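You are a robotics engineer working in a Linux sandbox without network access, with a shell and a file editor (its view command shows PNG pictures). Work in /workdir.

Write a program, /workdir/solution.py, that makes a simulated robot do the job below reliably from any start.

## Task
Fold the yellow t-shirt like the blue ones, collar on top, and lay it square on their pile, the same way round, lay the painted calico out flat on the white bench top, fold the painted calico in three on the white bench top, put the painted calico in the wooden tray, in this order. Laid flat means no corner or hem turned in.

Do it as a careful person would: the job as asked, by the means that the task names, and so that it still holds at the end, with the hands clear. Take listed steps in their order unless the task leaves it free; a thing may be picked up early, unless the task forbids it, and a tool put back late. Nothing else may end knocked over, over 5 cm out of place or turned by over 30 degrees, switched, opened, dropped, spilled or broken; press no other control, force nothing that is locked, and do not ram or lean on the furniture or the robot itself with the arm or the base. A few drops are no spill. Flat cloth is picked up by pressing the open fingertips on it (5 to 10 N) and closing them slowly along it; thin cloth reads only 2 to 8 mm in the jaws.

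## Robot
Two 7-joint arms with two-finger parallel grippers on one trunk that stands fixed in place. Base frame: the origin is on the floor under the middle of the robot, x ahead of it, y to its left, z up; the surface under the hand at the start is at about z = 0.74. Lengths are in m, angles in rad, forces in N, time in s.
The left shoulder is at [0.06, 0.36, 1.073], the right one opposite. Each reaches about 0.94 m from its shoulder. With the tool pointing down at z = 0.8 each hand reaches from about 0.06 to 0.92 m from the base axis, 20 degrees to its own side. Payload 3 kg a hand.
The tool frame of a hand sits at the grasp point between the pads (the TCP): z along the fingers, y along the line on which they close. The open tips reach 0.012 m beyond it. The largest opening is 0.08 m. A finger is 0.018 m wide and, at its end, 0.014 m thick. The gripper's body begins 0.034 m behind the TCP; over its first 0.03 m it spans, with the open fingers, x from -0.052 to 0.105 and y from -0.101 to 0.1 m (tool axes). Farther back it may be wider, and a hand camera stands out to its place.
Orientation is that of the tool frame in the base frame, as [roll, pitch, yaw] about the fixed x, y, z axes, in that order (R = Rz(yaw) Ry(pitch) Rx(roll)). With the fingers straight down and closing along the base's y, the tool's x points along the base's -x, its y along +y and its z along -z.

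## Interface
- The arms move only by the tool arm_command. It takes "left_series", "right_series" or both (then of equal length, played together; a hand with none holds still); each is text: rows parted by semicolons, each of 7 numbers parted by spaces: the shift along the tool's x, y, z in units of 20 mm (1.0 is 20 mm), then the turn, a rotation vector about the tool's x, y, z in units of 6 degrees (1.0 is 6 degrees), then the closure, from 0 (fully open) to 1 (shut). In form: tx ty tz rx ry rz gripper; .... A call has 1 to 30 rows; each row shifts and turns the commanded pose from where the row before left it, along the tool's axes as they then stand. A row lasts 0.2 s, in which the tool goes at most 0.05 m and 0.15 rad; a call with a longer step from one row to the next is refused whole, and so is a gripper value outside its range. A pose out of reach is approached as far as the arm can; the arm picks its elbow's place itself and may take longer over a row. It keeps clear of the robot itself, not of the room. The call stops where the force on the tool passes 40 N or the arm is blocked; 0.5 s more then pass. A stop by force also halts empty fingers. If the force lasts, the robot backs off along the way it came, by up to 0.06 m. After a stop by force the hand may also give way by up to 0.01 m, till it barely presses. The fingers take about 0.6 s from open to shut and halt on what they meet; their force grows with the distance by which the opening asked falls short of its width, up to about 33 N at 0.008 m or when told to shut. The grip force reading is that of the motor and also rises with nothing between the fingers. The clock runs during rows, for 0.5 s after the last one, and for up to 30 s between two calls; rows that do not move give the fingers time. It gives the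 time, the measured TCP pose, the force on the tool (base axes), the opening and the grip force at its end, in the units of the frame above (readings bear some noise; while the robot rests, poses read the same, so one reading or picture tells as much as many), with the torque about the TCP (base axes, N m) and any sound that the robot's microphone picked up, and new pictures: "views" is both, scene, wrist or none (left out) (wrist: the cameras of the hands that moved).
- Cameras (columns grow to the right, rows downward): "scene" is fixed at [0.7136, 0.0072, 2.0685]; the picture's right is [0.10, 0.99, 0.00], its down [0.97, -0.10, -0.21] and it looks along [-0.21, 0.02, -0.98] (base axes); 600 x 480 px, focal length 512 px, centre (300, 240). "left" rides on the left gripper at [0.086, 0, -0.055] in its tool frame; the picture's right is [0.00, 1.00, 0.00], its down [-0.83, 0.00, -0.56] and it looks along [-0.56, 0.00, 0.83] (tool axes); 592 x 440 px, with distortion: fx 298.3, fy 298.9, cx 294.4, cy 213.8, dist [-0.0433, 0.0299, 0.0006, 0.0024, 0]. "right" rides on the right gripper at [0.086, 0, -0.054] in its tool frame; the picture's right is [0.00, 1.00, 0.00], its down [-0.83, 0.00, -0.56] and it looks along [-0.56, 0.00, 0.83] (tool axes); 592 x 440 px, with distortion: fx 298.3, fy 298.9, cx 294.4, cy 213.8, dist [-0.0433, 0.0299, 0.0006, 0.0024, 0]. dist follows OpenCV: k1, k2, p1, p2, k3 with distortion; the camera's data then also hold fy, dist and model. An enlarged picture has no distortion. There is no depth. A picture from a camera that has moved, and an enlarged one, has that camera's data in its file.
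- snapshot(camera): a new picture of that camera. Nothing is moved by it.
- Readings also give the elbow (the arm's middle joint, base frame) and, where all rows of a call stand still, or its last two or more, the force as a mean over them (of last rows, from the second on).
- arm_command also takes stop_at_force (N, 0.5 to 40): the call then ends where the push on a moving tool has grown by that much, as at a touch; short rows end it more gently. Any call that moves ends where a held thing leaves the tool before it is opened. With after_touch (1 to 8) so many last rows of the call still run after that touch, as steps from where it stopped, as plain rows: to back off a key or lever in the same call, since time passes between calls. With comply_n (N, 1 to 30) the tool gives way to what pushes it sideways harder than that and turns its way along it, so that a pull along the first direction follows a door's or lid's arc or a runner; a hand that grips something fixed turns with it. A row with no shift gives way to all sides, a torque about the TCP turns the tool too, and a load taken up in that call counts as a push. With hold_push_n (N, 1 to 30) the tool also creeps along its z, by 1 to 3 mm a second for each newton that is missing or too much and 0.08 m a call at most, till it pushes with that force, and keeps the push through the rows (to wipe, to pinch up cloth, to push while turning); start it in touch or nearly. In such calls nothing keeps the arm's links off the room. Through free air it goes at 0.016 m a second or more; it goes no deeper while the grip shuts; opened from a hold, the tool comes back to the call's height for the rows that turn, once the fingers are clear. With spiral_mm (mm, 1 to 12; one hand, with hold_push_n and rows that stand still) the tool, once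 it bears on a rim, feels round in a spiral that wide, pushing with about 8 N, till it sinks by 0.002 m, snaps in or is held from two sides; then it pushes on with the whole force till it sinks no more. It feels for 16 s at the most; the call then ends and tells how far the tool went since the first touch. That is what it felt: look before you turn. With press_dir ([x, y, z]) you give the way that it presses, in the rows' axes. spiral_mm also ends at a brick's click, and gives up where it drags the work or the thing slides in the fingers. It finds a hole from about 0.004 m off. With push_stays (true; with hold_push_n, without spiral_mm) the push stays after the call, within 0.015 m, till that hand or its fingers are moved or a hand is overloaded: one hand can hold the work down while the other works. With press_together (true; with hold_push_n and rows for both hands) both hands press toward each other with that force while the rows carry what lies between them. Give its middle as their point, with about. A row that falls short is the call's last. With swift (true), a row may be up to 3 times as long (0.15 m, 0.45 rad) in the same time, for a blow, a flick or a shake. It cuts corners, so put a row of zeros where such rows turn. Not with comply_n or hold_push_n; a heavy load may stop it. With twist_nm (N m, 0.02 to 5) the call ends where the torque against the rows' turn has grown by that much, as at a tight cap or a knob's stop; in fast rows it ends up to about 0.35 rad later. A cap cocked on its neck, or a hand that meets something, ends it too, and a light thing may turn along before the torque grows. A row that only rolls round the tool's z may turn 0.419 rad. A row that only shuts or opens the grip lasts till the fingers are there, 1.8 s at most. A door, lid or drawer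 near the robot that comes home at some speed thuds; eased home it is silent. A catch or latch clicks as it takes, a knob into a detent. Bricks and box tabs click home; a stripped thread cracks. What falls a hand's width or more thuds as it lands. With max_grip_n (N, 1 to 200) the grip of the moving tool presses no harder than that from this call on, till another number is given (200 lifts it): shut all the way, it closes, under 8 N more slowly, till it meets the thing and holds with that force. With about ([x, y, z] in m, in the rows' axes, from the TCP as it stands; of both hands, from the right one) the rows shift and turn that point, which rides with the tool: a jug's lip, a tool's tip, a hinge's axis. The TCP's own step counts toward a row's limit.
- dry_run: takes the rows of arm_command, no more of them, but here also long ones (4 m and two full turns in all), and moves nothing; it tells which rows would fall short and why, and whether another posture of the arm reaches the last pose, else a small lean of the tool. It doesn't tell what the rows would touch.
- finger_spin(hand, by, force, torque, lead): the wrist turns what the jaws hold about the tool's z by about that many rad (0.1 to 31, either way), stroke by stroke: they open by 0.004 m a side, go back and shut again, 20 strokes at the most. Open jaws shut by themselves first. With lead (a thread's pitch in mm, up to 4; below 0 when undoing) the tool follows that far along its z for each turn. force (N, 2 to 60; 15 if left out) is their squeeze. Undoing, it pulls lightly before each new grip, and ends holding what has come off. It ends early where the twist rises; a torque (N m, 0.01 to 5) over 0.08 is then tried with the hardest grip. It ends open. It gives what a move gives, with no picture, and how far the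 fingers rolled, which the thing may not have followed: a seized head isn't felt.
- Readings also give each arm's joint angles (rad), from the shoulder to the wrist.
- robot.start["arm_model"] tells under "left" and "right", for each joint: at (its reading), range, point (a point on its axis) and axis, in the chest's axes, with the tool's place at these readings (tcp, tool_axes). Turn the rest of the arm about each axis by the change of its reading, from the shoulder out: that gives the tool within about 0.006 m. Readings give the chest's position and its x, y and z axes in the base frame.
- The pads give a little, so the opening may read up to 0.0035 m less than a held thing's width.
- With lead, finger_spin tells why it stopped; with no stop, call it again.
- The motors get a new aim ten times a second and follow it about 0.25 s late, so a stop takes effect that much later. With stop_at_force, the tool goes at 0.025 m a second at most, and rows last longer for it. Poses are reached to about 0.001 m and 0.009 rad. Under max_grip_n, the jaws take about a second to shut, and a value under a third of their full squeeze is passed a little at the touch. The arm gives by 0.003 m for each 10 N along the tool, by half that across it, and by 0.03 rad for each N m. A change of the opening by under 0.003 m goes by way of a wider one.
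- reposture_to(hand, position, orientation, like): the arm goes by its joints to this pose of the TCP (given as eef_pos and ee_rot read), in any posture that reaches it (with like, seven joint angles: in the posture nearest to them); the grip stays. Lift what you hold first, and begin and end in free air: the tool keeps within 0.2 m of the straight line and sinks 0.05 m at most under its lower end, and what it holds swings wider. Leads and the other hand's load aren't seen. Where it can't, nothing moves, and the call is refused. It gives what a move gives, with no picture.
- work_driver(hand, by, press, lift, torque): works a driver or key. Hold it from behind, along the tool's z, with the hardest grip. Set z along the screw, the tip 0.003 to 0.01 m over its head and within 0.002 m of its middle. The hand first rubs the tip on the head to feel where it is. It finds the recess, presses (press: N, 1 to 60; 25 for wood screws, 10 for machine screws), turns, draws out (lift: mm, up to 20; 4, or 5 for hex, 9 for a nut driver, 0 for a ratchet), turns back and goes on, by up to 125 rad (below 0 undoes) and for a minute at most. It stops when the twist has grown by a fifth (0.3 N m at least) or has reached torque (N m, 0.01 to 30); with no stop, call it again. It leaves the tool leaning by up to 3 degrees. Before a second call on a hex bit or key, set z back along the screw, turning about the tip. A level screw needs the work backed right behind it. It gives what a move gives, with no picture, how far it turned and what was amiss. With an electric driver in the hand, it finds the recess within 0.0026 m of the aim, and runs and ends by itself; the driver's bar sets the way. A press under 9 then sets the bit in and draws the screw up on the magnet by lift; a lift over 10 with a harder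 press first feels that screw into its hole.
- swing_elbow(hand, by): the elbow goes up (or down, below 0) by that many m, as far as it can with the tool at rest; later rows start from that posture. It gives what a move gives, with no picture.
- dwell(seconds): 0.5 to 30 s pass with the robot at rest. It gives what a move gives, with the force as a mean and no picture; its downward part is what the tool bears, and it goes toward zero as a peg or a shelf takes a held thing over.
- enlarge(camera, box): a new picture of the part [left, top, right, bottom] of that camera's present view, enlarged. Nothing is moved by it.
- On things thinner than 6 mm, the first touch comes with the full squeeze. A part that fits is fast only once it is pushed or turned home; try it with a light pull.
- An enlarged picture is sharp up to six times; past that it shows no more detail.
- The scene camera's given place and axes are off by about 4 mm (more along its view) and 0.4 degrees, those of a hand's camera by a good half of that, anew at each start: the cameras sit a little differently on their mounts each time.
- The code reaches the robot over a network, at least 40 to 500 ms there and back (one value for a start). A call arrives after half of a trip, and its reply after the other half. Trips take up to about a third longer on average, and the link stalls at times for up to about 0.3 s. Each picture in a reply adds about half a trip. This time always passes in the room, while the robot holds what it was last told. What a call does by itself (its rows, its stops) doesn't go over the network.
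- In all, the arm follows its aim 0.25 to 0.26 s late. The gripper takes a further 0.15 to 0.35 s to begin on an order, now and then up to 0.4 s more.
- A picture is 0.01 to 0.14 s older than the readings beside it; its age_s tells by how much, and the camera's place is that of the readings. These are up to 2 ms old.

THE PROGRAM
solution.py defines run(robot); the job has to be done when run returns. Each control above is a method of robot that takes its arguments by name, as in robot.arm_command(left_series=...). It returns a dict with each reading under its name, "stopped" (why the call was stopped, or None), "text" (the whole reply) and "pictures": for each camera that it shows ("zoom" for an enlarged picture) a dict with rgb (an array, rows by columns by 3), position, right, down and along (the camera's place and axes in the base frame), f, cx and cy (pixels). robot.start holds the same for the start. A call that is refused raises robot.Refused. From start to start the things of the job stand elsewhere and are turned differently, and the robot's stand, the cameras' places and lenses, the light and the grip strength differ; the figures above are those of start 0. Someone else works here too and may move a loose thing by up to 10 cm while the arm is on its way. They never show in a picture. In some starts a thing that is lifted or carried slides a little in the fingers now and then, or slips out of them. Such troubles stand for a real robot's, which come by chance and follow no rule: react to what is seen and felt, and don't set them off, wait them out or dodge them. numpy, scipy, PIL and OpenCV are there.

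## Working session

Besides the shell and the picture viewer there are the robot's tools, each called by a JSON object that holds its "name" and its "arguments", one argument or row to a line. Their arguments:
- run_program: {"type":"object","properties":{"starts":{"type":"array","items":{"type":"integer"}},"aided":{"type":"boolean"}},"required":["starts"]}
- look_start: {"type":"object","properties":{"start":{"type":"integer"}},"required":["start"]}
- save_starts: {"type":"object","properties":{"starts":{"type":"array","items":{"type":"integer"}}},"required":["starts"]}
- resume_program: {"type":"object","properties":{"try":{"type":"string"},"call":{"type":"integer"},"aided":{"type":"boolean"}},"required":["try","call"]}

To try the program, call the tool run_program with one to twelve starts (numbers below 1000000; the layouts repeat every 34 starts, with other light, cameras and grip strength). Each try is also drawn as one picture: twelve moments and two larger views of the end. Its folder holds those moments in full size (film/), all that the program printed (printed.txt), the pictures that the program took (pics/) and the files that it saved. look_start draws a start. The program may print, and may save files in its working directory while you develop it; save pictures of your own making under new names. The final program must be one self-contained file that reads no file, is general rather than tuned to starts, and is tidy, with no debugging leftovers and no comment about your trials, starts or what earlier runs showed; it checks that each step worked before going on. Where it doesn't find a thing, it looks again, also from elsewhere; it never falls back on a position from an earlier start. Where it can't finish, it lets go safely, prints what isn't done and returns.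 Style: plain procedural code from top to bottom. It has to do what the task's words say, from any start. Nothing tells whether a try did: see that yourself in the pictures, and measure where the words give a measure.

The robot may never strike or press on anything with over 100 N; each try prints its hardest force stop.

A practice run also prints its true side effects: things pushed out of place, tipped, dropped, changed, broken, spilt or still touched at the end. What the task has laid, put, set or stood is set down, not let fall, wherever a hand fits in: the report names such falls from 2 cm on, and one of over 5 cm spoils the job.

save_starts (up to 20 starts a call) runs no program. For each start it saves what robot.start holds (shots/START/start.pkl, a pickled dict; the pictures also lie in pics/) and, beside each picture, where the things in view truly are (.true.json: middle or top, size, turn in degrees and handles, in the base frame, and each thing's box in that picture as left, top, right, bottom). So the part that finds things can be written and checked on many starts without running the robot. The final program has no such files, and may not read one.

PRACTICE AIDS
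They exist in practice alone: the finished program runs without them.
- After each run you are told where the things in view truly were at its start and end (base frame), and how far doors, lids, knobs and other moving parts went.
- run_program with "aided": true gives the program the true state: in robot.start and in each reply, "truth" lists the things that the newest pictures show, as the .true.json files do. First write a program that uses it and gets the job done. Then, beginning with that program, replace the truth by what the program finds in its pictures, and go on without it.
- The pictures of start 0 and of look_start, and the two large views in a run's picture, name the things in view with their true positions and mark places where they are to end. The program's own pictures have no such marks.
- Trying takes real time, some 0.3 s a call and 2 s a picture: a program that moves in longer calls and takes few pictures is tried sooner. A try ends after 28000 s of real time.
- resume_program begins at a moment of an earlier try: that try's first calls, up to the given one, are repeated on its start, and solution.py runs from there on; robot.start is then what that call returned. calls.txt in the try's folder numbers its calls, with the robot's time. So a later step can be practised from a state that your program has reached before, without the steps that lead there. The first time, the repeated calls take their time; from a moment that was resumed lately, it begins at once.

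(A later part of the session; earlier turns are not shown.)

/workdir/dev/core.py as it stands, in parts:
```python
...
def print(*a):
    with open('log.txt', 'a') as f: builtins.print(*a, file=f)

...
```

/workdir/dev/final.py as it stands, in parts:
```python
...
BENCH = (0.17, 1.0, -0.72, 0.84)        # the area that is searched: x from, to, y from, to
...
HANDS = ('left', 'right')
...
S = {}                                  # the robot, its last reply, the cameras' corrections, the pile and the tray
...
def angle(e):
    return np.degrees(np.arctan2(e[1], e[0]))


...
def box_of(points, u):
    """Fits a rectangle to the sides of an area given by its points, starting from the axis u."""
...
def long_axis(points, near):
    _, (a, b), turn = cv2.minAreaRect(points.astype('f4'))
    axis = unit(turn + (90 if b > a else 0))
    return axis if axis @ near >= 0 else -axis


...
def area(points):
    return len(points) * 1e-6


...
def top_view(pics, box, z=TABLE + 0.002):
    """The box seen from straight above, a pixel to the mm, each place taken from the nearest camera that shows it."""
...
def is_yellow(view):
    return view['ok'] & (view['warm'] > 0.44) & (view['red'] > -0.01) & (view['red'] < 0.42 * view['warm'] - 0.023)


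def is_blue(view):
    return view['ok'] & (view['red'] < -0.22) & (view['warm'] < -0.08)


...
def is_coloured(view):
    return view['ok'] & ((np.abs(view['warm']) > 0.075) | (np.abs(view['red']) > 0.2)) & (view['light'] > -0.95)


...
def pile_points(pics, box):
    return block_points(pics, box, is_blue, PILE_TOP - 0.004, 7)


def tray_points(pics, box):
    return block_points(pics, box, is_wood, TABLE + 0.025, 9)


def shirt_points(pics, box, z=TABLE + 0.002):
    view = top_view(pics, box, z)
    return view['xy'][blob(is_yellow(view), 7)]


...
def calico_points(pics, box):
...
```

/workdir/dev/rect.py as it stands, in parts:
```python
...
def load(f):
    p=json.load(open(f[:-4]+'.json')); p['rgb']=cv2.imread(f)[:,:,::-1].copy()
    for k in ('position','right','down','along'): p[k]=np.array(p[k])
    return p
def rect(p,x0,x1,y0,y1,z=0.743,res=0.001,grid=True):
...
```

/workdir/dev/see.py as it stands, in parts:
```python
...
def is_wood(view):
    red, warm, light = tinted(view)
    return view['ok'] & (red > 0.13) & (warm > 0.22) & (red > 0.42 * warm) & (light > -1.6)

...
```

```bash
cd /workdir; cat dev/e9.py; cat dev/e12.py
```

```text
X = np.array([1.0, 0.0]); Y = np.array([0.0, 1.0])
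def turned(p, degrees):
    e = unit(np.radians(degrees))
    return p[0] * e + p[1] * perp(e)

def shove(at, pivot, legs, thick=0.004, force=4, opening=0.06, level=0.0):
    """legs: (shift, turn) from the start"""
    marks = np.array([[0, 0, 0]] + [np.r_[s, t] for s, t in legs], float)
    far = max(np.linalg.norm(p - pivot) for p, _ in at.values())
    steps = []
    for a, b in zip(marks, marks[1:]):
        n = int(np.ceil(max((np.linalg.norm((b - a)[:2]) + far * np.radians(abs(b - a)[2])) / 0.018, abs(b - a)[2] / 7.5, 2)))
        steps += [a + (b - a) * k / n for k in range(1, n + 1)]
    goals = {h: spot(p, TOUCH + level + thick + 0.04, y, closure(opening)) for h, (p, y) in at.items()}
    approach(goals)
    move({h: [s - np.r_[0, 0, 0.038, 0, 0, 0, 0]] for h, s in goals.items()}, step=0.02)
    paths = {}
    for h, (p, y) in at.items():
        s = state(h)
        paths[h] = np.array([s] * (6 + int(thick / 0.003)) + [np.r_[pivot + m[:2] + turned(p - pivot, m[2]), s[2], y + m[2], s[4:]] for m in steps])
    send(paths, hold_push_n=force); log('shoved')

def fold_over(at, n, crease, land, height=0.55, rows=14):
    paths, ahead = {}, {}
    for h in at:
        s = state(h); d = s[:2] @ n - crease - 0.016
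        ahead[h] = at[h][1] - 2 * (at[h][1] @ n) * n
        y1 = yaw_along(ahead[h], s[3])
        paths[h] = np.array([spot(s[:2] - n * (d - 0.003) * (1 - np.cos(t)), s[2] + 0.002 + (TOUCH + land - s[2]) * t / np.pi + height * d * np.sin(t), s[3] + (y1 - s[3]) * (1 - np.cos(t)) / 2) for t in np.linspace(0, np.pi, rows + 1)[1:]])
    send(paths); log('folded')
    let_go(ahead)

def lift(hs, n, length, clear):
    send({h: np.array([spot(state(h)[:2] - n * length * 0.7 * t, state(h)[2] + (length + clear) * t, state(h)[3]) for t in np.linspace(0, 1, 13)[1:]]) for h in hs}); log('lifted')

def shirt_part(pile, V):
    box = (0.19, 0.88, -0.28, 0.56)
    def look(b=box, z=TABLE + 0.002):
        v = survey(b, z); return v['xy'][yellow(v)]
    def body(P, eu):
        u = P @ eu
        eu, (u0, _, v0, v1) = edges(P[u < u.min() + 0.22], eu)
        print('frame', np.round([np.degrees(angle(eu)), u0, v0, v1, v1 - v0 - 0.1665], 3))
        return eu, perp(eu), u0, v0 + 0.1665
    near = max(0.31, pile['mid'][0] - 0.115)
    P = look(); eu = X
    W = lambda a, b: (u0 + a) * eu + (c + b) * ev
    eu, ev, u0, c = body(P, eu)
    over = reach('right', W(0.022, 0.16)) - 0.79
    if over > 0:
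        shove({'right': (W(0.07, 0.0), 0), 'left': (W(0.37, 0.0), 0)}, W(0.37, 0), [(0 * X, np.degrees((over + 0.005) / 0.35))])
        P = look(); eu, ev, u0, c = body(P, eu)
    for s in (1, -1):
        ns = -0.53 * eu + 0.85 * s * ev
        at = {'right': (W(0.022, s * 0.1665), s * ev, 0), 'left': (W(0.318, s * 0.248), ns, 0)}
        sure_pinch(at)
        fold_over(at, s * ev, s * c + 0.087, 0.0065)
        P = look(); eu, ev, u0, c = body(P, eu)
        if s == 1:
            shove({'right': (W(0.09, -0.02), 0), 'left': (W(0.37, -0.06), 0)}, W(0.33, 0), [(0.06 * Y + (near - W(0, 0)[0]) * X, -np.degrees(angle(eu)))])
            P = look(); eu, ev, u0, c = body(P, eu)
    def measure(name, P):
        b = box_of(P, X); print(name, np.round([*b['mid'], np.degrees(angle(b['u'])), b['length'], np.ptp(P @ b['u']), b['width'], np.ptp(P @ b['v'])], 3)); return b
    b = measure('strip', P)
    lane = max(0.04, pile['mid'][1] + 0.26)
    if abs(b['mid'][1] - lane) > 0.06:
        shove({'right': (b['mid'] - 0.14 * b['u'], 0), 'left': (b['mid'] + 0.14 * b['u'], 0)}, b['mid'], [((lane - b['mid'][1]) * Y, -np.degrees(angle(b['u'])))], thick=0.006)
        P = look(); b = measure('strip', P)
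    ends = lambda b, s: {h: (b['mid'] + s * b['u'] * b['length'] / 2 + SIDE[h] * 0.068 * b['v'], s * b['u'], -90 * SIDE[h]) for h in HANDS}
    at = ends(b, -1)
    sure_pinch(at, thick=0.004)
    fold_over(at, -b['u'], 0.226 - (P @ b['u']).max(), 0.016, 0.6, 18)
    b = measure('packet', look())
    shove({'right': (b['mid'], -45)}, b['mid'], [(np.array([0.52, lane]) - b['mid'], 184 - np.degrees(angle(b['u'])))], thick=0.012, opening=0.08)
    b = measure('spun', look())
    at = ends(b, 1)
    sure_pinch(at, thick=0.012, bite=V['bite'], views='wrist')
    lift(HANDS, b['u'], 0.21, 0.06)
    pc, pu, pv = pile['mid'] + (0.003 + V['beyond']) * pile['u'], pile['u'], pile['v']
    def over(h, a, z):
        p = pc + a * pu + SIDE[h] * 0.068 * pv
        lean = (0, -np.interp(reach(h, pc + 0.12 * pu), [0.7, 0.88], [8, 25])) if h == 'left' else (-np.interp(reach(h, p), [0.19, 0.32], [30, 0]), 0)
        return spot(p, z, yaw_along(pu, -90 * SIDE[h]), 1, lean)
    move({h: [over(h, 0.125, 1.02)] for h in HANDS}, step=0.03, settle=3, views='scene'); log('over')
    end = 0.808 + np.interp(-over('right', -0.088, 1)[4], [10, 30], [0, 0.008])
    send({h: np.array([over(h, 0.125 - 0.213 * t, end + (0.995 - end) * (1 - t ** V['pw'])) for t in np.linspace(0, 1, 18)]) for h in HANDS}, views='wrist'); log('draped')
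    paths = {}
    for h in HANDS:
        s = state(h); s[6] = closure(V['open'])
        out = np.r_[0.6 * pu * (h == 'right') * (-s[4] / 30), 1, 0, 0, 0, 0]
        paths[h] = np.array([s] * 4 + [s + out * z + np.r_[-pu * V['sweep'] * min(1, z / 0.01), 0, 0, 0, 0, 0] for z in (0.004, 0.008, 0.02, 0.05, 0.09)])
    send(paths); log('released')
    pbox = (pile['mid'][0] - 0.19, pile['mid'][0] + 0.22, pile['mid'][1] - 0.19, pile['mid'][1] + 0.19)
    print('pile', np.round([*pile['mid'], np.degrees(angle(pu))], 3))
    b = measure('laid', look(pbox, 0.79))
    shove({'right': (b['mid'], 0)}, b['mid'], [(pile['mid'] - b['mid'], np.degrees(angle(pu) - angle(b['u'])))], thick=0.014, level=0.042, opening=0.08, force=3)
    b = measure('squared', look(pbox, 0.79))

def calico_part(pile, tray, V):
    v = survey((0.19, 0.88, -0.28, 0.56)); P = v['xy'][yellow(v)]
    sure_pinch({'left': (P.mean(0) + 0.02 * Y + 0.03 * X, Y, 0)}, test=None)
    move({'left': [spot(P.mean(0) + 0.06 * Y, 1.08), spot((0.80, tray['mid'][1]), 1.08, 0, 1, (15, 0)), spot((0.80, tray['mid'][1]), 0.80, 0, 1, (15, 0)), spot((0.80, tray['mid'][1]), 0.81, 0, 0, (15, 0))]}, settle=3)
    heap = {'mid': np.array([0.85, tray['mid'][1] + 0.05]), 'u': X, 'v': Y, 'length': 0.3, 'width': 0.3}
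    def look(name, box=(0.22, 0.92, -0.30, 0.56), e=Y):
        v = survey(box); m = calico_mask(v, [pile, tray, heap]); P = v['xy'][m]
        b = box_of(P, e)
        b['corner'] = {(i, j): P[np.argmax(P @ (i * b['u'] + j * b['v']))] for i in (1, -1) for j in (1, -1)}
        print(name, np.round([*b['mid'], np.degrees(angle(b['u'])), b['length'], np.ptp(P @ b['u']), b['width'], np.ptp(P @ b['v'])], 3), len(P)); return b
    b = look('calico', (0.4, 1.0, -0.72, 0.1))
    goal = np.array([max(0.34, pile['mid'][0] - 0.09) + 0.133, max(0.05, pile['mid'][1] + 0.095 + 0.24)])
    p = b['mid'] + V['first'][0] * b['length'] * b['u'] + V['first'][1] * b['v']
    dy = min(goal[1] - b['mid'][1], -0.36 + np.sqrt(0.79 ** 2 - (p[0] - 0.06) ** 2) - p[1])
    shove({'right': (p, 0)}, p, [(dy * Y, 90 - np.degrees(angle(b['u'])))], thick=0.0 if b['length'] > 0.4 else 0.01)
    b = look('pulled', (0.3, 1.0, -0.5, 0.4))
    def bring(b, hands, turn=0):
        d = goal - b['mid']; t = 90 - np.degrees(angle(b['u']))
        at = {'left': (b['mid'], 0)} if hands == 1 else {h: (b['mid'] + SIDE[h] * max(0.115, 0.36 * b['length']) * b['u'] + 0.05 * b['v'], -90 * SIDE[h]) for h in HANDS}
        shove(at, b['mid'], [(d[1] * Y, t), (d, t + turn)], thick=0.0 if b['length'] > 0.4 else 0.006)
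    if V['how'] == 'spin':
        goal = np.array([goal[0] + 0.08, goal[1]])
        bring(b, 1, -90); b = look('brought', e=X)
    else:
        bring(b, V['hands']); b = look('brought')
    def stretch(pairs):
        nonlocal b
        for l, r in pairs:
            ps = {h: b['corner'][k] - 0.03 * k[0] * b['u'] - (0.045 * k[1] * b['v']) if k[1] else (b['corner'][k[0], 1] + b['corner'][k[0], -1]) / 2 - 0.03 * k[0] * b['u'] for h, k in (('left', l), ('right', r))}
            full = np.hypot(0.417 - 0.06, (0.267 - 0.09) * (l[1] != r[1]))
            d = ps['left'] - ps['right']; e = d / np.linalg.norm(d); more = (full + 0.012 - np.linalg.norm(d)) / 2
            goals = {h: spot(ps[h], TOUCH + 0.045, yaw_along(b['v'], -90 * SIDE[h]), closure(0.03)) for h in HANDS}
            approach(goals); move({h: [s - np.r_[0, 0, 0.04, 0, 0, 0, 0]] for h, s in goals.items()}, step=0.02)
            send({h: np.array([state(h)] * 7 + [state(h) + np.r_[SIDE[h] * e * more * t, 0, 0, 0, 0, 0] for t in np.linspace(0, 1, 9)]) for h in HANDS}, hold_push_n=4); log('stretched')
            b = look('stretched')
    if V['how'] == 'sides': stretch([((1, 1), (-1, 1)), ((1, -1), (-1, -1))])
    if V['how'] == 'middle': stretch([((1, 0), (-1, 0)), ((1, -1), (-1, 1))])
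    test = is_calico
    if V['how'] == 'lift':
        at = {h: (b['corner'][SIDE[h], 1] - 0.025 * SIDE[h] * b['u'], b['v'], -90 * SIDE[h]) for h in HANDS}
        sure_pinch(at, test=test, views='wrist')
        tops = {h: spot(goal + 0.15 * X + SIDE[h] * 0.184 * Y, 1.02, -90 * SIDE[h]) for h in HANDS}
        move({h: [np.r_[state(h)[:2] + 0.1 * X, 1.02, state(h)[3:]], tops[h]] for h in HANDS}, step=0.025, settle=3, views='scene'); log('hung')
        send({h: np.array([spot(goal + (0.15 - 0.265 * t) * X + SIDE[h] * 0.184 * Y, 0.758 + 0.24 * (1 - t ** 1.2), -90 * SIDE[h]) for t in np.linspace(0, 1, 18)]) for h in HANDS})
        let_go({h: -X for h in HANDS}); b = look('draped')
    for s, width in ((1, 0.137), (-1, None)):
        along = V['how'] == 'spin'
        at = {}
        for j in (1, -1):
            h = ('left' if j == 1 else 'right') if along else ('right' if j == 1 else 'left')
            at[h] = (b['corner'][s, j] - j * 0.017 * b['v'], s * b['u'], -90 * SIDE[h] if along else 0)
        print('apart', np.linalg.norm(at['left'][0] - at['right'][0]))
        if np.linalg.norm(at['left'][0] - at['right'][0]) < 0.215: return
        sure_pinch(at, test=test, views='wrist', **V['pinch'])
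        fold_over(at, s * b['u'], s * b['mid'] @ b['u'] + b['length'] / 2 - (width or b['length'] / 2 - 0.002), 0.004)
        b = look('flap', e=X if along else Y)
    n = -b['u'] if along else b['v']
    if along: n = b['v']
    sure_pinch({'left': (b['mid'] + n * b['width'] / 2, n, 0 if along else -90)}, test=test, thick=0.003, views='wrist', **V['pinch'])
    tu = tray['u']; ty = yaw_along(tu, 90 if along else -90); L = 0.25
    def over(a, z, lean):
        p = tray['mid'] + a * tu
        return spot(p, z, ty, 1, (lean - np.interp(reach('left', p), [0.19, 0.30], [25, 0])) * tu)
    lift(['left'], n, L, 0.05)
    move({'left': [over(0.135, 1.05, 35)]}, step=0.03, settle=3, views='both'); log('over')
    send({'left': np.array([over(0.135 - 0.25 * t, 0.765 + 0.245 * (1 - t ** V['pw']), 35 * max(0, 1 - 2 * t)) for t in np.linspace(0, 1, 20)])}, views='wrist'); log('in tray')
    let_go({'left': -tu}, sweep=0.012)
    park(); enlarged((tray['mid'][0] - 0.22, tray['mid'][0] + 0.22, tray['mid'][1] - 0.18, tray['mid'][1] + 0.18))

SH = lambda **k: dict(dict(bite=0.034, beyond=0.0, pw=1.4, open=0.04, sweep=0.0), **k)
CA = lambda **k: dict(dict(first=(0.38, 0.04), hands=2, how='flat', pinch={}, pw=1.2), **k)
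VARS = {0: SH(), 13: SH(beyond=0.05, sweep=0.015), 19: SH(bite=0.028, pw=1.1, sweep=0.015), 7: SH(open=0.06), 20: SH(pw=1.1, bite=0.040), 28: SH(sweep=0.02, open=0.03),
        4: CA(), 18: CA(first=(0, 0), hands=1, pinch=dict(bite=0.022, margin=0.008)), 33: CA(first=(0.25, 0.08), how='spin'),
        1: CA(how='sides', pw=1.5), 2: CA(how='middle', first=(0, 0), hands=1), 25: CA(how='lift')}
def run(robot):
    init(robot)
    V = VARS[start_id(robot)]; print(V)
    move({h: [spot((0.45, 0.22 * SIDE[h]), 1.08, 0, 0)] for h in HANDS}, settle=2, views='wrist')
    S['hp'] = [hand_picture(h) for h in HANDS]
    park()
    box = (0.19, 0.88, -0.28, 0.56)
    pic = enlarged(box)
    for p in S['hp'] + [pic]: balance(p, (0.33, 0.85, -0.25, 0.45))
    print(S['white'])
    calibrate(pic, S['hp'], box)
    pic = robot.snapshot(camera='scene')['pictures']['scene']
    pile = box_of(solid(pic, BENCH, is_teal, 0.778, 7), X)
    P = solid(pic, BENCH, is_wood, 0.765, 15); tray = box_of(P, long_axis(P, X))
    if 'how' in V: calico_part(pile, tray, V)
    else: shirt_part(pile, V)
    log('end')
X = np.array([1.0, 0.0]); Y = np.array([0.0, 1.0])
def turned(p, degrees):
    e = unit(np.radians(degrees))
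    return p[0] * e + p[1] * perp(e)

def shove(at, pivot, legs, thick=0.004, force=4, opening=0.06, level=0.0):
    """legs: (shift, turn) from the start"""
    marks = np.array([[0, 0, 0]] + [np.r_[s, t] for s, t in legs], float)
    far = max(np.linalg.norm(p - pivot) for p, _ in at.values())
    steps = []
    for a, b in zip(marks, marks[1:]):
        n = int(np.ceil(max((np.linalg.norm((b - a)[:2]) + far * np.radians(abs(b - a)[2])) / 0.018, abs(b - a)[2] / 7.5, 2)))
        steps += [a + (b - a) * k / n for k in range(1, n + 1)]
    goals = {h: spot(p, TOUCH + level + thick + 0.04, y, closure(opening)) for h, (p, y) in at.items()}
    approach(goals)
    move({h: [s - np.r_[0, 0, 0.038, 0, 0, 0, 0]] for h, s in goals.items()}, step=0.02)
    paths = {}
    for h, (p, y) in at.items():
        s = state(h)
        paths[h] = np.array([s] * (6 + int(thick / 0.003)) + [np.r_[pivot + m[:2] + turned(p - pivot, m[2]), s[2], y + m[2], s[4:]] for m in steps])
    send(paths, hold_push_n=force); log('shoved')

def fold_over(at, n, crease, land, height=0.55, rows=14):
    paths, ahead = {}, {}
    for h in at:
        s = state(h); d = s[:2] @ n - crease - 0.016
        ahead[h] = at[h][1] - 2 * (at[h][1] @ n) * n
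        y1 = yaw_along(ahead[h], s[3])
        paths[h] = np.array([spot(s[:2] - n * (d - 0.003) * (1 - np.cos(t)), s[2] + 0.002 + (TOUCH + land - s[2]) * t / np.pi + height * d * np.sin(t), s[3] + (y1 - s[3]) * (1 - np.cos(t)) / 2) for t in np.linspace(0, np.pi, rows + 1)[1:]])
    send(paths); log('folded')
    let_go(ahead)

def lift(hs, n, length, clear):
    send({h: np.array([spot(state(h)[:2] - n * length * 0.7 * t, state(h)[2] + (length + clear) * t, state(h)[3]) for t in np.linspace(0, 1, 13)[1:]]) for h in hs}); log('lifted')


def calico_part(pile, tray, V):
    v = survey((0.19, 0.88, -0.28, 0.56)); P = v['xy'][yellow(v)]
    sure_pinch({'left': (P.mean(0) + 0.02 * Y + 0.03 * X, Y, 0)}, test=None)
    hy = min(tray['mid'][1] + 0.04, 0.58)
    move({'left': [spot(P.mean(0) + 0.06 * Y, 1.08), spot((0.82, hy), 1.08, 0, 1, (15, 0)), spot((0.82, hy), 0.80, 0, 1, (15, 0)), spot((0.82, hy), 0.81, 0, 0, (15, 0))]}, settle=3)
    heap = {'mid': np.array([0.86, hy + 0.05]), 'u': X, 'v': Y, 'length': 0.3, 'width': 0.3}
    def look(name, box=(0.22, 0.80, -0.22, 0.56), e=Y):
        v = survey(box); m = calico_mask(v, [pile, tray, heap]); P = v['xy'][m]
        b = box_of(P, e)
        b['corner'] = {(i, j): P[np.argmax(P @ (i * b['u'] + j * b['v']))] for i in (1, -1) for j in (1, -1)}
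        print(name, np.round([*b['mid'], np.degrees(angle(b['u'])), b['length'], np.ptp(P @ b['u']), b['width'], np.ptp(P @ b['v'])], 3), len(P)); return b
    b = look('calico', (0.4, 1.0, -0.72, 0.1))
    goal = np.array([max(0.36, pile['mid'][0] - 0.09) + 0.133, min(max(0.05, pile['mid'][1] + 0.095 + 0.11 + 0.21), tray['mid'][1] - 0.105 * abs(tray['u'][0]) - 0.175 * abs(tray['u'][1]) - 0.055 - 0.21)])
    p = b['mid'] + 0.38 * b['length'] * b['u'] + 0.04 * b['v']
    dy = min(goal[1] - b['mid'][1], -0.36 + np.sqrt(0.79 ** 2 - (p[0] - 0.06) ** 2) - p[1])
    shove({'right': (p, 0)}, p, [(dy * Y, 90 - np.degrees(angle(b['u'])))], thick=0.0 if b['length'] > 0.4 else 0.01)
    b = look('pulled', (0.3, 1.0, -0.5, 0.4))
    d = goal - b['mid']; t = 90 - np.degrees(angle(b['u']))
    shove({h: (b['mid'] + SIDE[h] * max(0.115, 0.36 * b['length']) * b['u'] + 0.05 * b['v'], -90 * SIDE[h]) for h in HANDS}, b['mid'], [(d[1] * Y, t), (d, t)], thick=0.0 if b['length'] > 0.4 else 0.006)
    b = look('brought')
    if V['stretch']:
        for j in (1, -1):
            ps = {h: b['corner'][SIDE[h], j] - 0.03 * SIDE[h] * b['u'] - 0.045 * j * b['v'] for h in HANDS}
            d = ps['left'] - ps['right']; e = d / np.linalg.norm(d); more = (0.417 - 0.06 + 0.012 - np.linalg.norm(d)) / 2
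            goals = {h: spot(ps[h], TOUCH + 0.045, yaw_along(b['v'], -90 * SIDE[h]), closure(0.03)) for h in HANDS}
            approach(goals); move({h: [s - np.r_[0, 0, 0.04, 0, 0, 0, 0]] for h, s in goals.items()}, step=0.02)
            send({h: np.array([state(h)] * 7 + [state(h) + np.r_[SIDE[h] * e * more * t, 0, 0, 0, 0, 0] for t in np.linspace(0, 1, 9)]) for h in HANDS}, hold_push_n=4); log('stretched')
            b = look('stretched')
    for s, f in ((1, 0.138), (-1, None)):
        f = f or b['length'] / 2 - 0.001
        ends = {h: b['corner'][s, -SIDE[h]] for h in HANDS}
        mid, e = (ends['left'] + ends['right']) / 2, -b['v']
        half = max(0.1165, (ends['left'] - ends['right']) @ e / 2 - 0.017)
        at = {h: (ends[h] - ((ends[h] - mid) @ e - SIDE[h] * half) * e, s * b['u'], 0) for h in HANDS}
        for k in range(2):
            if pinch(at, test=is_calico, views='wrist', **V['pinch']): break
            let_go({h: at[h][1] for h in at}, sweep=0.01)
        n = s * b['u']; paths = {}
        for h in HANDS:
            st = state(h); d = f + (at[h][0] - b['mid']) @ n - b['length'] / 2 - V['pinch']['bite'] - 0.003
            paths[h] = np.array([spot(st[:2] - n * d * (1 - np.cos(t)), st[2] + 0.002 + (TOUCH + (0.004 if s == 1 else 0.006) - st[2]) * t / np.pi + V['height'] * d * np.sin(t), st[3]) for t in np.linspace(0, np.pi, 15)[1:]])
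        send(paths); log('folded')
        let_go({h: -n for h in HANDS}, sweep=0.035)
        b = look('flap', e=Y if s == 1 else X)
    for k, T in enumerate(V['take']):
        T = dict(T); slow = T.pop('slow', 0)
        n = b['u'] * (1 if k % 2 == 0 else -1); p = b['mid'] + n * b['length'] / 2
        print('take', V['take'][k])
        if slow: send({'left': np.array([state('left')])}, max_grip_n=slow)
        pinch({'left': (p, n, -90)}, test=is_calico, thick=0.003, **T)
        s0 = state('left'); s0[6] = 1
        send({'left': np.array([s0 + np.r_[-n * 0.025 * t, 0.05 * t, 0, 0, 0, 0] for t in np.linspace(0, 1, 6)])}, views='wrist', max_grip_n=200); log('tested')
        cv2.imwrite(f'test{k}.png', S['now']['pictures']['left']['rgb'][:, :, ::-1])
        if k == len(V['take']) - 1: break
        send({'left': np.array([s0 + np.r_[-n * 0.025 * t + n * 0.004, 0.004 + 0.046 * t, 0, 0, 0, 0] for t in np.linspace(1, 0, 6)])})
        let_go({'left': n}, sweep=0.035)
        b = look('again', e=X)
    tu = tray['u']; ty = yaw_along(tu, -90); L = 0.19
    def over(a, z, lean):
        p = tray['mid'] + a * tu
        return spot(p, z, ty, 1, (lean - np.interp(reach('left', p), [0.19, 0.30], [25, 0])) * tu)
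    lift(['left'], n, L, 0.05)
    move({'left': [over(0.135, 1.04, 35)]}, step=0.03, settle=3, views='both'); log('over')
    send({'left': np.array([over(0.135 - 0.23 * t, 0.765 + 0.225 * (1 - t ** V['pw']), 35 * max(0, 1 - 2 * t)) for t in np.linspace(0, 1, 20)])}, views='wrist'); log('in tray')
    let_go({'left': -tu}, sweep=0.03)
    park(); enlarged((tray['mid'][0] - 0.22, tray['mid'][0] + 0.22, tray['mid'][1] - 0.18, tray['mid'][1] + 0.18))

PI = lambda bite, margin, rows, tilt=0, force=7, **k: dict(bite=bite, margin=margin, rows=rows, tilt=tilt, force=force, **k)
T = [PI(.05, .025, 1, 2), PI(.05, .025, 1, 1.3, 13), PI(.05, .005, 1, 2.5), PI(.04, .005, 1, 3.5), PI(.06, .015, 1, 2), PI(.06, .015, 6, 2),
     PI(.05, .01, 1, 5), PI(.05, .01, 6, 4, 10), PI(.05, .01, 1, 3, slow=7), PI(.05, .01, 1, 0, 18), PI(.05, .01, 3, 3, carry=1), PI(.065, .01, 3, 0, 5)]
VARS = {s: dict(pinch=PI(.04, .01, 8), take=[T[(i + 5 * k) % 12] for k in range(6)], height=0.6, pw=1.0, stretch=False) for i, s in enumerate([4, 5, 6, 8, 11, 18, 0, 32, 20, 22, 27, 33])}
np.set_printoptions(suppress=True)
def run(robot):
    init(robot)
    V = VARS[start_id(robot)]; print(V)
    move({h: [spot((0.45, 0.22 * SIDE[h]), 1.08, 0, 0)] for h in HANDS}, settle=2, views='wrist')
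    S['hp'] = [hand_picture(h) for h in HANDS]
    park()
    box = (0.19, 0.88, -0.28, 0.56)
    pic = enlarged(box)
    for p in S['hp'] + [pic]: balance(p, (0.33, 0.85, -0.25, 0.45))
    print(S['white'])
    calibrate(pic, S['hp'], box)
    pic = robot.snapshot(camera='scene')['pictures']['scene']
    pile = box_of(solid(pic, BENCH, is_teal, 0.778, 7), X)
    P = solid(pic, BENCH, is_wood, 0.765, 15); tray = box_of(P, long_axis(P, X))
    calico_part(pile, tray, V)
    log('end')
```

```bash
cd /workdir; cat > dev/f1.py <<'EOF'
import sys,json,pickle,os,numpy as np,cv2,time
sys.path.insert(0,'/workdir/dev')
import final as F
from final import *
def setup(s):
    st=pickle.load(open(f'/workdir/shots/{s}/start.pkl','rb'))
    S.update(warp=np.eye(2,3),white={c:np.array([0.09,0.16]) for c in HANDS+('scene',)})
    pic=dict(st['pictures']['scene'],camera='scene')
    view=top_view([pic],(0.33,0.85,-0.25,0.45))
    plain = view['ok'] & (np.abs(view['warm']) < 0.12) & (np.abs(view['red']) < 0.15)
    if plain.sum() > 2000:
        plain &= view['light'] > np.percentile(view['light'][plain], 90) - 0.3
        S['white']['scene'] += [np.median(view[k][plain]) for k in ('red', 'warm')]
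    return pic
if __name__=='__main__':
  for s in sorted(map(int,os.listdir('/workdir/shots'))):
    pic=setup(s); t=time.time()
    th={}
    for c in ('left','right','scene'):
        for x in json.load(open(f'/workdir/shots/{s}/pics/000_{c}.true.json'))['things']: th[x['name']]=x
    out=[s,np.round(S['white']['scene'],2)]
    P=pile_points([pic],BENCH); T=tray_points([pic],BENCH)
    out+=['pileA %.3f'%area(P),'trayA %.3f'%area(T)]
    print(*out,'%.2fs'%(time.time()-t))
EOF
python3 dev/f1.py 2>&1 | head -50
```

```text
0 [0.1  0.17] pileA 0.040 trayA 0.072 0.43s
1 [0.03 0.13] pileA 0.000 trayA 0.055 0.29s
2 [0.08 0.13] pileA 0.000 trayA 0.073 0.33s
3 [0.08 0.15] pileA 0.025 trayA 0.071 0.33s
4 [0.09 0.18] pileA 0.023 trayA 0.057 0.32s
5 [0.09 0.14] pileA 0.038 trayA 0.071 0.32s
6 [0.1  0.08] pileA 0.040 trayA 0.067 0.38s
7 [0.11 0.17] pileA 0.041 trayA 0.050 0.30s
8 [0.07 0.17] pileA 0.039 trayA 0.071 0.29s
9 [0.05 0.1 ] pileA 0.040 trayA 0.046 0.31s
10 [0.06 0.17] pileA 0.041 trayA 0.073 0.31s
11 [0.1  0.16] pileA 0.034 trayA 0.068 0.31s
12 [0.07 0.13] pileA 0.027 trayA 0.027 0.33s
13 [0.09 0.17] pileA 0.041 trayA 0.052 0.30s
14 [0.1  0.16] pileA 0.041 trayA 0.064 0.31s
15 [0.14 0.19] pileA 0.000 trayA 0.071 0.30s
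16 [0.07 0.16] pileA 0.017 trayA 0.071 0.30s
17 [0.1  0.14] pileA 0.028 trayA 0.074 0.29s
18 [0.09 0.14] pileA 0.024 trayA 0.073 0.27s
19 [0.1  0.14] pileA 0.040 trayA 0.058 0.27s
20 [0.05 0.19] pileA 0.033 trayA 0.071 0.26s
21 [0.09 0.13] pileA 0.040 trayA 0.073 0.26s
22 [0.09 0.14] pileA 0.041 trayA 0.042 0.25s
23 [0.08 0.11] pileA 0.041 trayA 0.051 0.25s
24 [0.09 0.15] pileA 0.040 trayA 0.062 0.24s
25 [0.15 0.19] pileA 0.026 trayA 0.058 0.24s
26 [0.12 0.14] pileA 0.019 trayA 0.073 0.24s
27 [0.09 0.18] pileA 0.041 trayA 0.067 0.30s
28 [0.07 0.14] pileA 0.040 trayA 0.068 0.25s
29 [0.07 0.13] pileA 0.037 trayA 0.071 0.25s
30 [0.06 0.15] pileA 0.041 trayA 0.070 0.27s
31 [0.09 0.12] pileA 0.039 trayA 0.060 0.24s
32 [0.09 0.15] pileA 0.040 trayA 0.068 0.24s
33 [0.07 0.14] pileA 0.039 trayA 0.071 0.26s
34 [0.12 0.2 ] pileA 0.040 trayA 0.068 0.25s
35 [0.12 0.16] pileA 0.006 trayA 0.042 0.30s
36 [0.05 0.09] pileA 0.005 trayA 0.071 0.25s
69 [0.09 0.16] pileA 0.023 trayA 0.062 0.26s
70 [0.08 0.15] pileA 0.010 trayA 0.072 0.26s
104 [0.11 0.18] pileA 0.013 trayA 0.070 0.25s
```

```bash
cd /workdir; ls runs/012_start0/pics runs/012_start1/pics runs/015_start0/pics | tr '\n' ' '; cat runs/012_start0/calls.txt | head -80; cat runs/012_start0/pics/003*.json
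```

```text
runs/012_start0/pics: 000_left.json 000_left.png 000_right.json 000_right.png 000_scene.json 000_scene.png 001_left.json 001_left.png 001_right.json 001_right.png 004_zoom.json 004_zoom.png 005_scene.json 005_scene.png 006_zoom.json 006_zoom.png 007_left.json 007_left.png 007_right.json 007_right.png 017_zoom.json 017_zoom.png 024_zoom.json 024_zoom.png 025_left.json 025_left.png 025_right.json 025_right.png 035_zoom.json 035_zoom.png 036_left.json 036_left.png 036_right.json 036_right.png 046_zoom.json 046_zoom.png 055_zoom.json 055_zoom.png 056_left.json 056_left.png 056_right.json 056_right.png 058_left.json 058_left.png 058_right.json 058_right.png 061_scene.json 061_scene.png 062_left.json 062_left.png 062_right.json 062_right.png 066_zoom.json 066_zoom.png 073_zoom.json 073_zoom.png  runs/012_start1/pics: 000_left.json 000_left.png 000_right.json 000_right.png 000_scene.json 000_scene.png 001_left.json 001_left.png 001_right.json 001_right.png 004_zoom.json 004_zoom.png 005_scene.json 005_scene.png 006_zoom.json 006_zoom.png 007_left.json 007_left.png 015_zoom.json 015_zoom.png 024_zoom.json 024_zoom.png 031_zoom.json 031_zoom.png 039_zoom.json 039_zoom.png 046_zoom.json 046_zoom.png 047_left.json 047_left.png 047_right.json 047_right.png 050_left.json 050_left.png 050_right.json 050_right.png 053_left.json 053_left.png 053_right.json 053_right.png 056_left.json 056_left.png 056_right.json 056_right.png 062_zoom.json 062_zoom.png 063_left.json 063_left.png 063_right.json 063_right.png 065_left.json 065_left.png 065_right.json 065_right.png 068_left.json 068_left.png 068_right.json 068_right.png 070_left.json 070_left.png 070_right.json 070_right.png 073_left.json 073_left.png 073_right.json 073_right.png 075_left.json 075_left.png 075_right.json 075_right.png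 082_zoom.json 082_zoom.png 083_left.json 083_left.png 086_left.json 086_left.png 088_left.json 088_left.png 088_scene.json 088_scene.png 089_left.json 089_left.png 093_zoom.json 093_zoom.png  runs/015_start0/pics: 000_left.json 000_left.png 000_right.json 000_right.png 000_scene.json 000_scene.png 001_left.json 001_left.png 001_right.json 001_right.png 004_zoom.json 004_zoom.png 005_scene.json 005_scene.png 006_zoom.json 006_zoom.png 007_left.json 007_left.png 016_zoom.json 016_zoom.png 025_zoom.json 025_zoom.png 032_zoom.json 032_zoom.png 033_left.json 033_left.png 033_right.json 033_right.png 036_left.json 036_left.png 036_right.json 036_right.png 042_zoom.json 042_zoom.png 044_left.json 044_left.png 044_right.json 044_right.png 047_left.json 047_left.png 047_right.json 047_right.png 053_zoom.json 053_zoom.png 054_left.json 054_left.png 058_left.json 058_left.png 064_zoom.json 064_zoom.png 065_left.json 065_left.png 069_left.json 069_left.png 074_zoom.json 074_zoom.png 075_left.json 075_left.png 079_left.json 079_left.png 084_zoom.json 084_zoom.png 085_left.json 085_left.png 089_left.json 089_left.png 094_zoom.json 094_zoom.png 095_left.json 095_left.png 098_left.json 098_left.png 103_zoom.json 103_zoom.png 104_left.json 104_left.png 108_left.json 108_left.png 110_left.json 110_left.png 110_scene.json 110_scene.png 111_left.json 111_left.png 115_zoom.json 115_zoom.png 1 1.8 s arm_command
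2 5.9 s arm_command
3 6.0 s enlarge
4 6.6 s snapshot
5 7.4 s enlarge
6 13.3 s arm_command
7 14.8 s arm_command
8 22.5 s arm_command
9 26.1 s arm_command
10 29.0 s arm_command
11 34.5 s arm_command
12 34.6 s enlarge
13 39.9 s arm_command
14 41.1 s arm_command
15 44.3 s arm_command
16 49.5 s arm_command
17 49.6 s enlarge
18 55.4 s arm_command
19 56.8 s arm_command
20 64.6 s arm_command
21 68.0 s arm_command
22 70.8 s arm_command
23 76.0 s arm_command
24 76.2 s enlarge
25 81.1 s arm_command
26 82.5 s arm_command
27 90.9 s arm_command
28 96.0 s arm_command
29 99.0 s arm_command
30 104.4 s arm_command
31 104.5 s enlarge
32 110.1 s arm_command
33 111.1 s arm_command
34 117.7 s arm_command
35 119.2 s arm_command
36 124.8 s arm_command
37 124.9 s enlarge
38 129.9 s arm_command
39 131.2 s arm_command
40 139.9 s arm_command
41 143.0 s arm_command
42 147.2 s arm_command
43 152.0 s arm_command
44 155.2 s arm_command
45 161.4 s arm_command
46 161.5 s enlarge
47 165.7 s arm_command
48 167.4 s arm_command
49 170.4 s arm_command
50 175.1 s arm_command
51 175.2 s enlargecat: 'runs/012_start0/pics/003*.json': No such file or directory
```

```bash
cd /workdir; cat > dev/f2.py <<'EOF'
import sys,json,pickle,os,glob,numpy as np,cv2,time
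sys.path.insert(0,'/workdir/dev')
from rect import load, rect
from final import *
def white(pic):
    S.update(warp=np.eye(2,3),white={c:np.array([0.09,0.16]) for c in HANDS+('scene',)})
    view=top_view([pic],(0.33,0.85,-0.25,0.45))
    plain = view['ok'] & (np.abs(view['warm']) < 0.12) & (np.abs(view['red']) < 0.15)
    if plain.sum() > 2000:
        plain &= view['light'] > np.percentile(view['light'][plain], 90) - 0.3
        S['white']['scene'] += [np.median(view[k][plain]) for k in ('red', 'warm')]
def L(f): return dict(load(f),camera='scene')
def truth(s):
    th={}
    for c in ('left','right','scene'):
        for x in json.load(open(f'/workdir/shots/{s%34}/pics/000_{c}.true.json'))['things']: th[x['name']]=x
    return th
def d(b): return f"({b['mid'][0]:.3f},{b['mid'][1]:.3f}) a{angle(b['u']):.1f} L{b['length']:.3f} W{b['width']:.3f} A{area(b['points']):.3f}"
if __name__=='__main__':
  seen=set()
  for f in sorted(glob.glob('/workdir/runs/01*/pics/005_scene.png')):
    s=int(f.split('start')[1].split('/')[0])
    if s in seen: continue
    seen.add(s)
    pic=L(f); white(pic); th=truth(s)
    S['pile']=box_of(pile_points([pic],BENCH),X); T=tray_points([pic],BENCH); S['tray']=box_of(T,long_axis(T,X))
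    c=box_of(calico_points([pic],BENCH),Y); sh=shirt_points([pic],BENCH)
    print(s,'P',d(S['pile']),'| T',d(S['tray']),th.get('calico tray',{}).get('top'),'| C',d(c),'| S %.3f'%area(sh))
EOF
python3 dev/f2.py 2>&1 | head -50
```

```text
0 P (0.365,-0.377) a-3.1 L0.205 W0.175 A0.035 | T (0.396,0.469) a-3.1 L0.346 W0.208 A0.072 [0.384, 0.477, 0.745] | C (0.689,-0.451) a87.4 L0.420 W0.267 A0.113 | S 0.157
1 P (0.461,-0.258) a1.7 L0.205 W0.174 A0.035 | T (0.525,0.476) a0.1 L0.345 W0.206 A0.071 [0.517, 0.475, 0.745] | C (0.729,-0.366) a87.1 L0.268 W0.216 A0.059 | S 0.156
13 P (0.346,-0.346) a-0.8 L0.204 W0.178 A0.036 | T (0.451,0.488) a1.9 L0.349 W0.212 A0.074 None | C (0.648,-0.392) a99.7 L0.352 W0.274 A0.096 | S 0.158
18 P (0.355,-0.254) a1.3 L0.204 W0.175 A0.035 | T (0.414,0.533) a-0.0 L0.348 W0.208 A0.073 [0.417, 0.525, 0.745] | C (0.694,-0.319) a90.1 L0.417 W0.267 A0.111 | S 0.158
19 P (0.394,-0.331) a0.5 L0.208 W0.178 A0.036 | T (0.488,0.515) a2.1 L0.345 W0.209 A0.072 [0.494, 0.529, 0.745] | C (0.719,-0.375) a81.3 L0.414 W0.264 A0.110 | S 0.153
2 P (0.397,-0.361) a0.1 L0.207 W0.175 A0.036 | T (0.735,0.463) a2.5 L0.348 W0.208 A0.073 [0.732, 0.457, 0.745] | C (0.672,-0.415) a86.7 L0.268 W0.213 A0.060 | S 0.157
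20 P (0.344,-0.249) a4.5 L0.202 W0.174 A0.035 | T (0.407,0.522) a0.3 L0.346 W0.206 A0.072 [0.417, 0.525, 0.745] | C (0.649,-0.243) a86.2 L0.250 W0.263 A0.079 | S 0.156
25 P (0.454,-0.327) a-1.2 L0.204 W0.177 A0.035 | T (0.526,0.430) a0.1 L0.346 W0.207 A0.072 [0.517, 0.425, 0.745] | C (0.728,-0.409) a86.0 L0.262 W0.209 A0.056 | S 0.156
28 P (0.449,-0.240) a-1.9 L0.216 W0.175 A0.037 | T (0.521,0.573) a0.0 L0.346 W0.206 A0.072 [0.517, 0.575, 0.745] | C (0.740,-0.237) a88.3 L0.414 W0.265 A0.112 | S 0.154
33 P (0.452,-0.271) a0.8 L0.213 W0.174 A0.036 | T (0.514,0.514) a0.1 L0.344 W0.207 A0.071 [0.517, 0.525, 0.745] | C (0.757,-0.233) a97.4 L0.194 W0.236 A0.045 | S 0.156
4 P (0.402,-0.273) a1.8 L0.214 W0.179 A0.037 | T (0.472,0.520) a-0.4 L0.346 W0.207 A0.072 [0.467, 0.525, 0.745] | C (0.712,-0.330) a94.0 L0.417 W0.266 A0.112 | S 0.157
7 P (0.752,-0.105) a6.3 L0.233 W0.179 A0.041 | T (0.522,0.619) a0.3 L0.347 W0.207 A0.072 [0.517, 0.625, 0.745] | C (0.765,-0.292) a98.6 L0.157 W0.266 A0.042 | S 0.157
11 P (0.449,-0.383) a-0.7 L0.205 W0.178 A0.036 | T (0.516,0.419) a0.2 L0.345 W0.205 A0.071 [0.517, 0.425, 0.745] | C (0.754,-0.374) a91.3 L0.394 W0.266 A0.102 | S 0.154
22 P (0.407,-0.363) a-3.0 L0.205 W0.178 A0.036 | T (0.476,0.422) a0.0 L0.345 W0.205 A0.071 [0.467, 0.425, 0.745] | C (0.709,-0.403) a101.9 L0.353 W0.278 A0.098 | S 0.155
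Traceback (most recent call last):
  File "/workdir/dev/f2.py", line 26, in <module>
    S['pile']=box_of(pile_points([pic],BENCH),X); T=tray_points([pic],BENCH); S['tray']=box_of(T,long_axis(T,X))
              ~~~~~~^^^^^^^^^^^^^^^^^^^^^^^^^^^^
  File "/workdir/dev/final.py", line 70, in box_of
    first, last = np.percentile(along, [0.5, 99.5])
                  ~~~~~~~~~~~~~^^^^^^^^^^^^^^^^^^^^
IndexError: index -1 is out of bounds for axis 0 with size 0
```

```bash
cd /workdir; cat > dev/f3.py <<'EOF'
import sys; sys.path.insert(0,'/workdir/dev')
from f2 import *
ims=[]
for f in sys.argv[2:]:
    pic=L(f); white(pic); print(f,S['white']['scene'])
    im=rect(pic,*BENCH,0.742,0.002,False)
    v=top_view([pic],BENCH)
    m=np.zeros(v['ok'].shape+(3,),'u1')
    m[is_coloured(v)]=(120,120,120); m[is_wood(v)]=(200,80,0); m[is_yellow(v)]=(255,255,0); m[is_blue(v)]=(0,0,255)
    m=cv2.resize(m[::-1,::-1],im.shape[1::-1],interpolation=cv2.INTER_AREA)
    ims.append(np.hstack([im,m]))
cv2.imwrite(sys.argv[1],np.vstack(ims)[:,:,::-1])
EOF
python3 dev/f3.py /tmp/a.png runs/012_start7/pics/005_scene.png runs/012_start20/pics/005_scene.png runs/012_start33/pics/005_scene.png runs/013_start27/pics/005_scene.png; grep -n "is_teal" -A4 dev/see.py | head -40; grep -n "def solid" -A22 dev/see.py; grep -n "def calico_mask" -A22 dev/see.py
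```

```text
runs/012_start7/pics/005_scene.png [0.10854769 0.17224169]
runs/012_start20/pics/005_scene.png [0.07289219 0.19226146]
runs/012_start33/pics/005_scene.png [0.0797143  0.14765644]
runs/013_start27/pics/005_scene.png [0.09371948 0.17891598]
9:def is_teal(view):
10-    red, warm, light = tinted(view)
11-    return view['ok'] & (red < -0.22) & (warm < -0.08)
12-
13-def is_wood(view):
39:def solid(pic, box, test, top, opening):
40-    """The footprint of an upright block: what its outlines at its foot and at its top share."""
41-    views = [top_view(pic, box, z) for z in (TABLE + 0.004, top)]
42-    return views[0]['xy'][np.all([hull(test(v), opening) for v in views], axis=0)]
43-
44-def inside(xy, thing, margin):
45-    d = xy - thing['mid']
46-    return (np.abs(d @ thing['u']) < thing['length'] / 2 + margin) & (np.abs(d @ thing['v']) < thing['width'] / 2 + margin)
47-
48-def calico_mask(view, others):
49-    mask = is_calico(view)
50-    for thing in others:
51-        mask &= ~inside(view['xy'], thing, 0.008)
52-    mask = cv2.morphologyEx(mask.astype('u1'), cv2.MORPH_OPEN, np.ones((3, 3)))
53-    red, warm, light = tinted(view)
54-    cream = (warm > 0.09) & (warm < 0.26) & (light > -0.45) & (np.abs(red) < 0.12)
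55-    closed = cv2.morphologyEx(mask, cv2.MORPH_CLOSE, np.ones((5, 5)))
56-    best, most = np.zeros_like(mask), 0
57-    for outline in cv2.findContours(closed, cv2.RETR_EXTERNAL, cv2.CHAIN_APPROX_NONE)[0]:
58-        if cv2.contourArea(outline) > 4000:
59-            part = cv2.drawContours(np.zeros_like(mask), [outline], -1, 1, -1)
60-            if cream[part > 0].sum() > most:
61-                best, most = part, cream[part > 0].sum()
48:def calico_mask(view, others):
49-    mask = is_calico(view)
50-    for thing in others:
51-        mask &= ~inside(view['xy'], thing, 0.008)
52-    mask = cv2.morphologyEx(mask.astype('u1'), cv2.MORPH_OPEN, np.ones((3, 3)))
53-    red, warm, light = tinted(view)
54-    cream = (warm > 0.09) & (warm < 0.26) & (light > -0.45) & (np.abs(red) < 0.12)
55-    closed = cv2.morphologyEx(mask, cv2.MORPH_CLOSE, np.ones((5, 5)))
56-    best, most = np.zeros_like(mask), 0
57-    for outline in cv2.findContours(closed, cv2.RETR_EXTERNAL, cv2.CHAIN_APPROX_NONE)[0]:
58-        if cv2.contourArea(outline) > 4000:
59-            part = cv2.drawContours(np.zeros_like(mask), [outline], -1, 1, -1)
60-            if cream[part > 0].sum() > most:
61-                best, most = part, cream[part > 0].sum()
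62-    return blob(best, 9)
```

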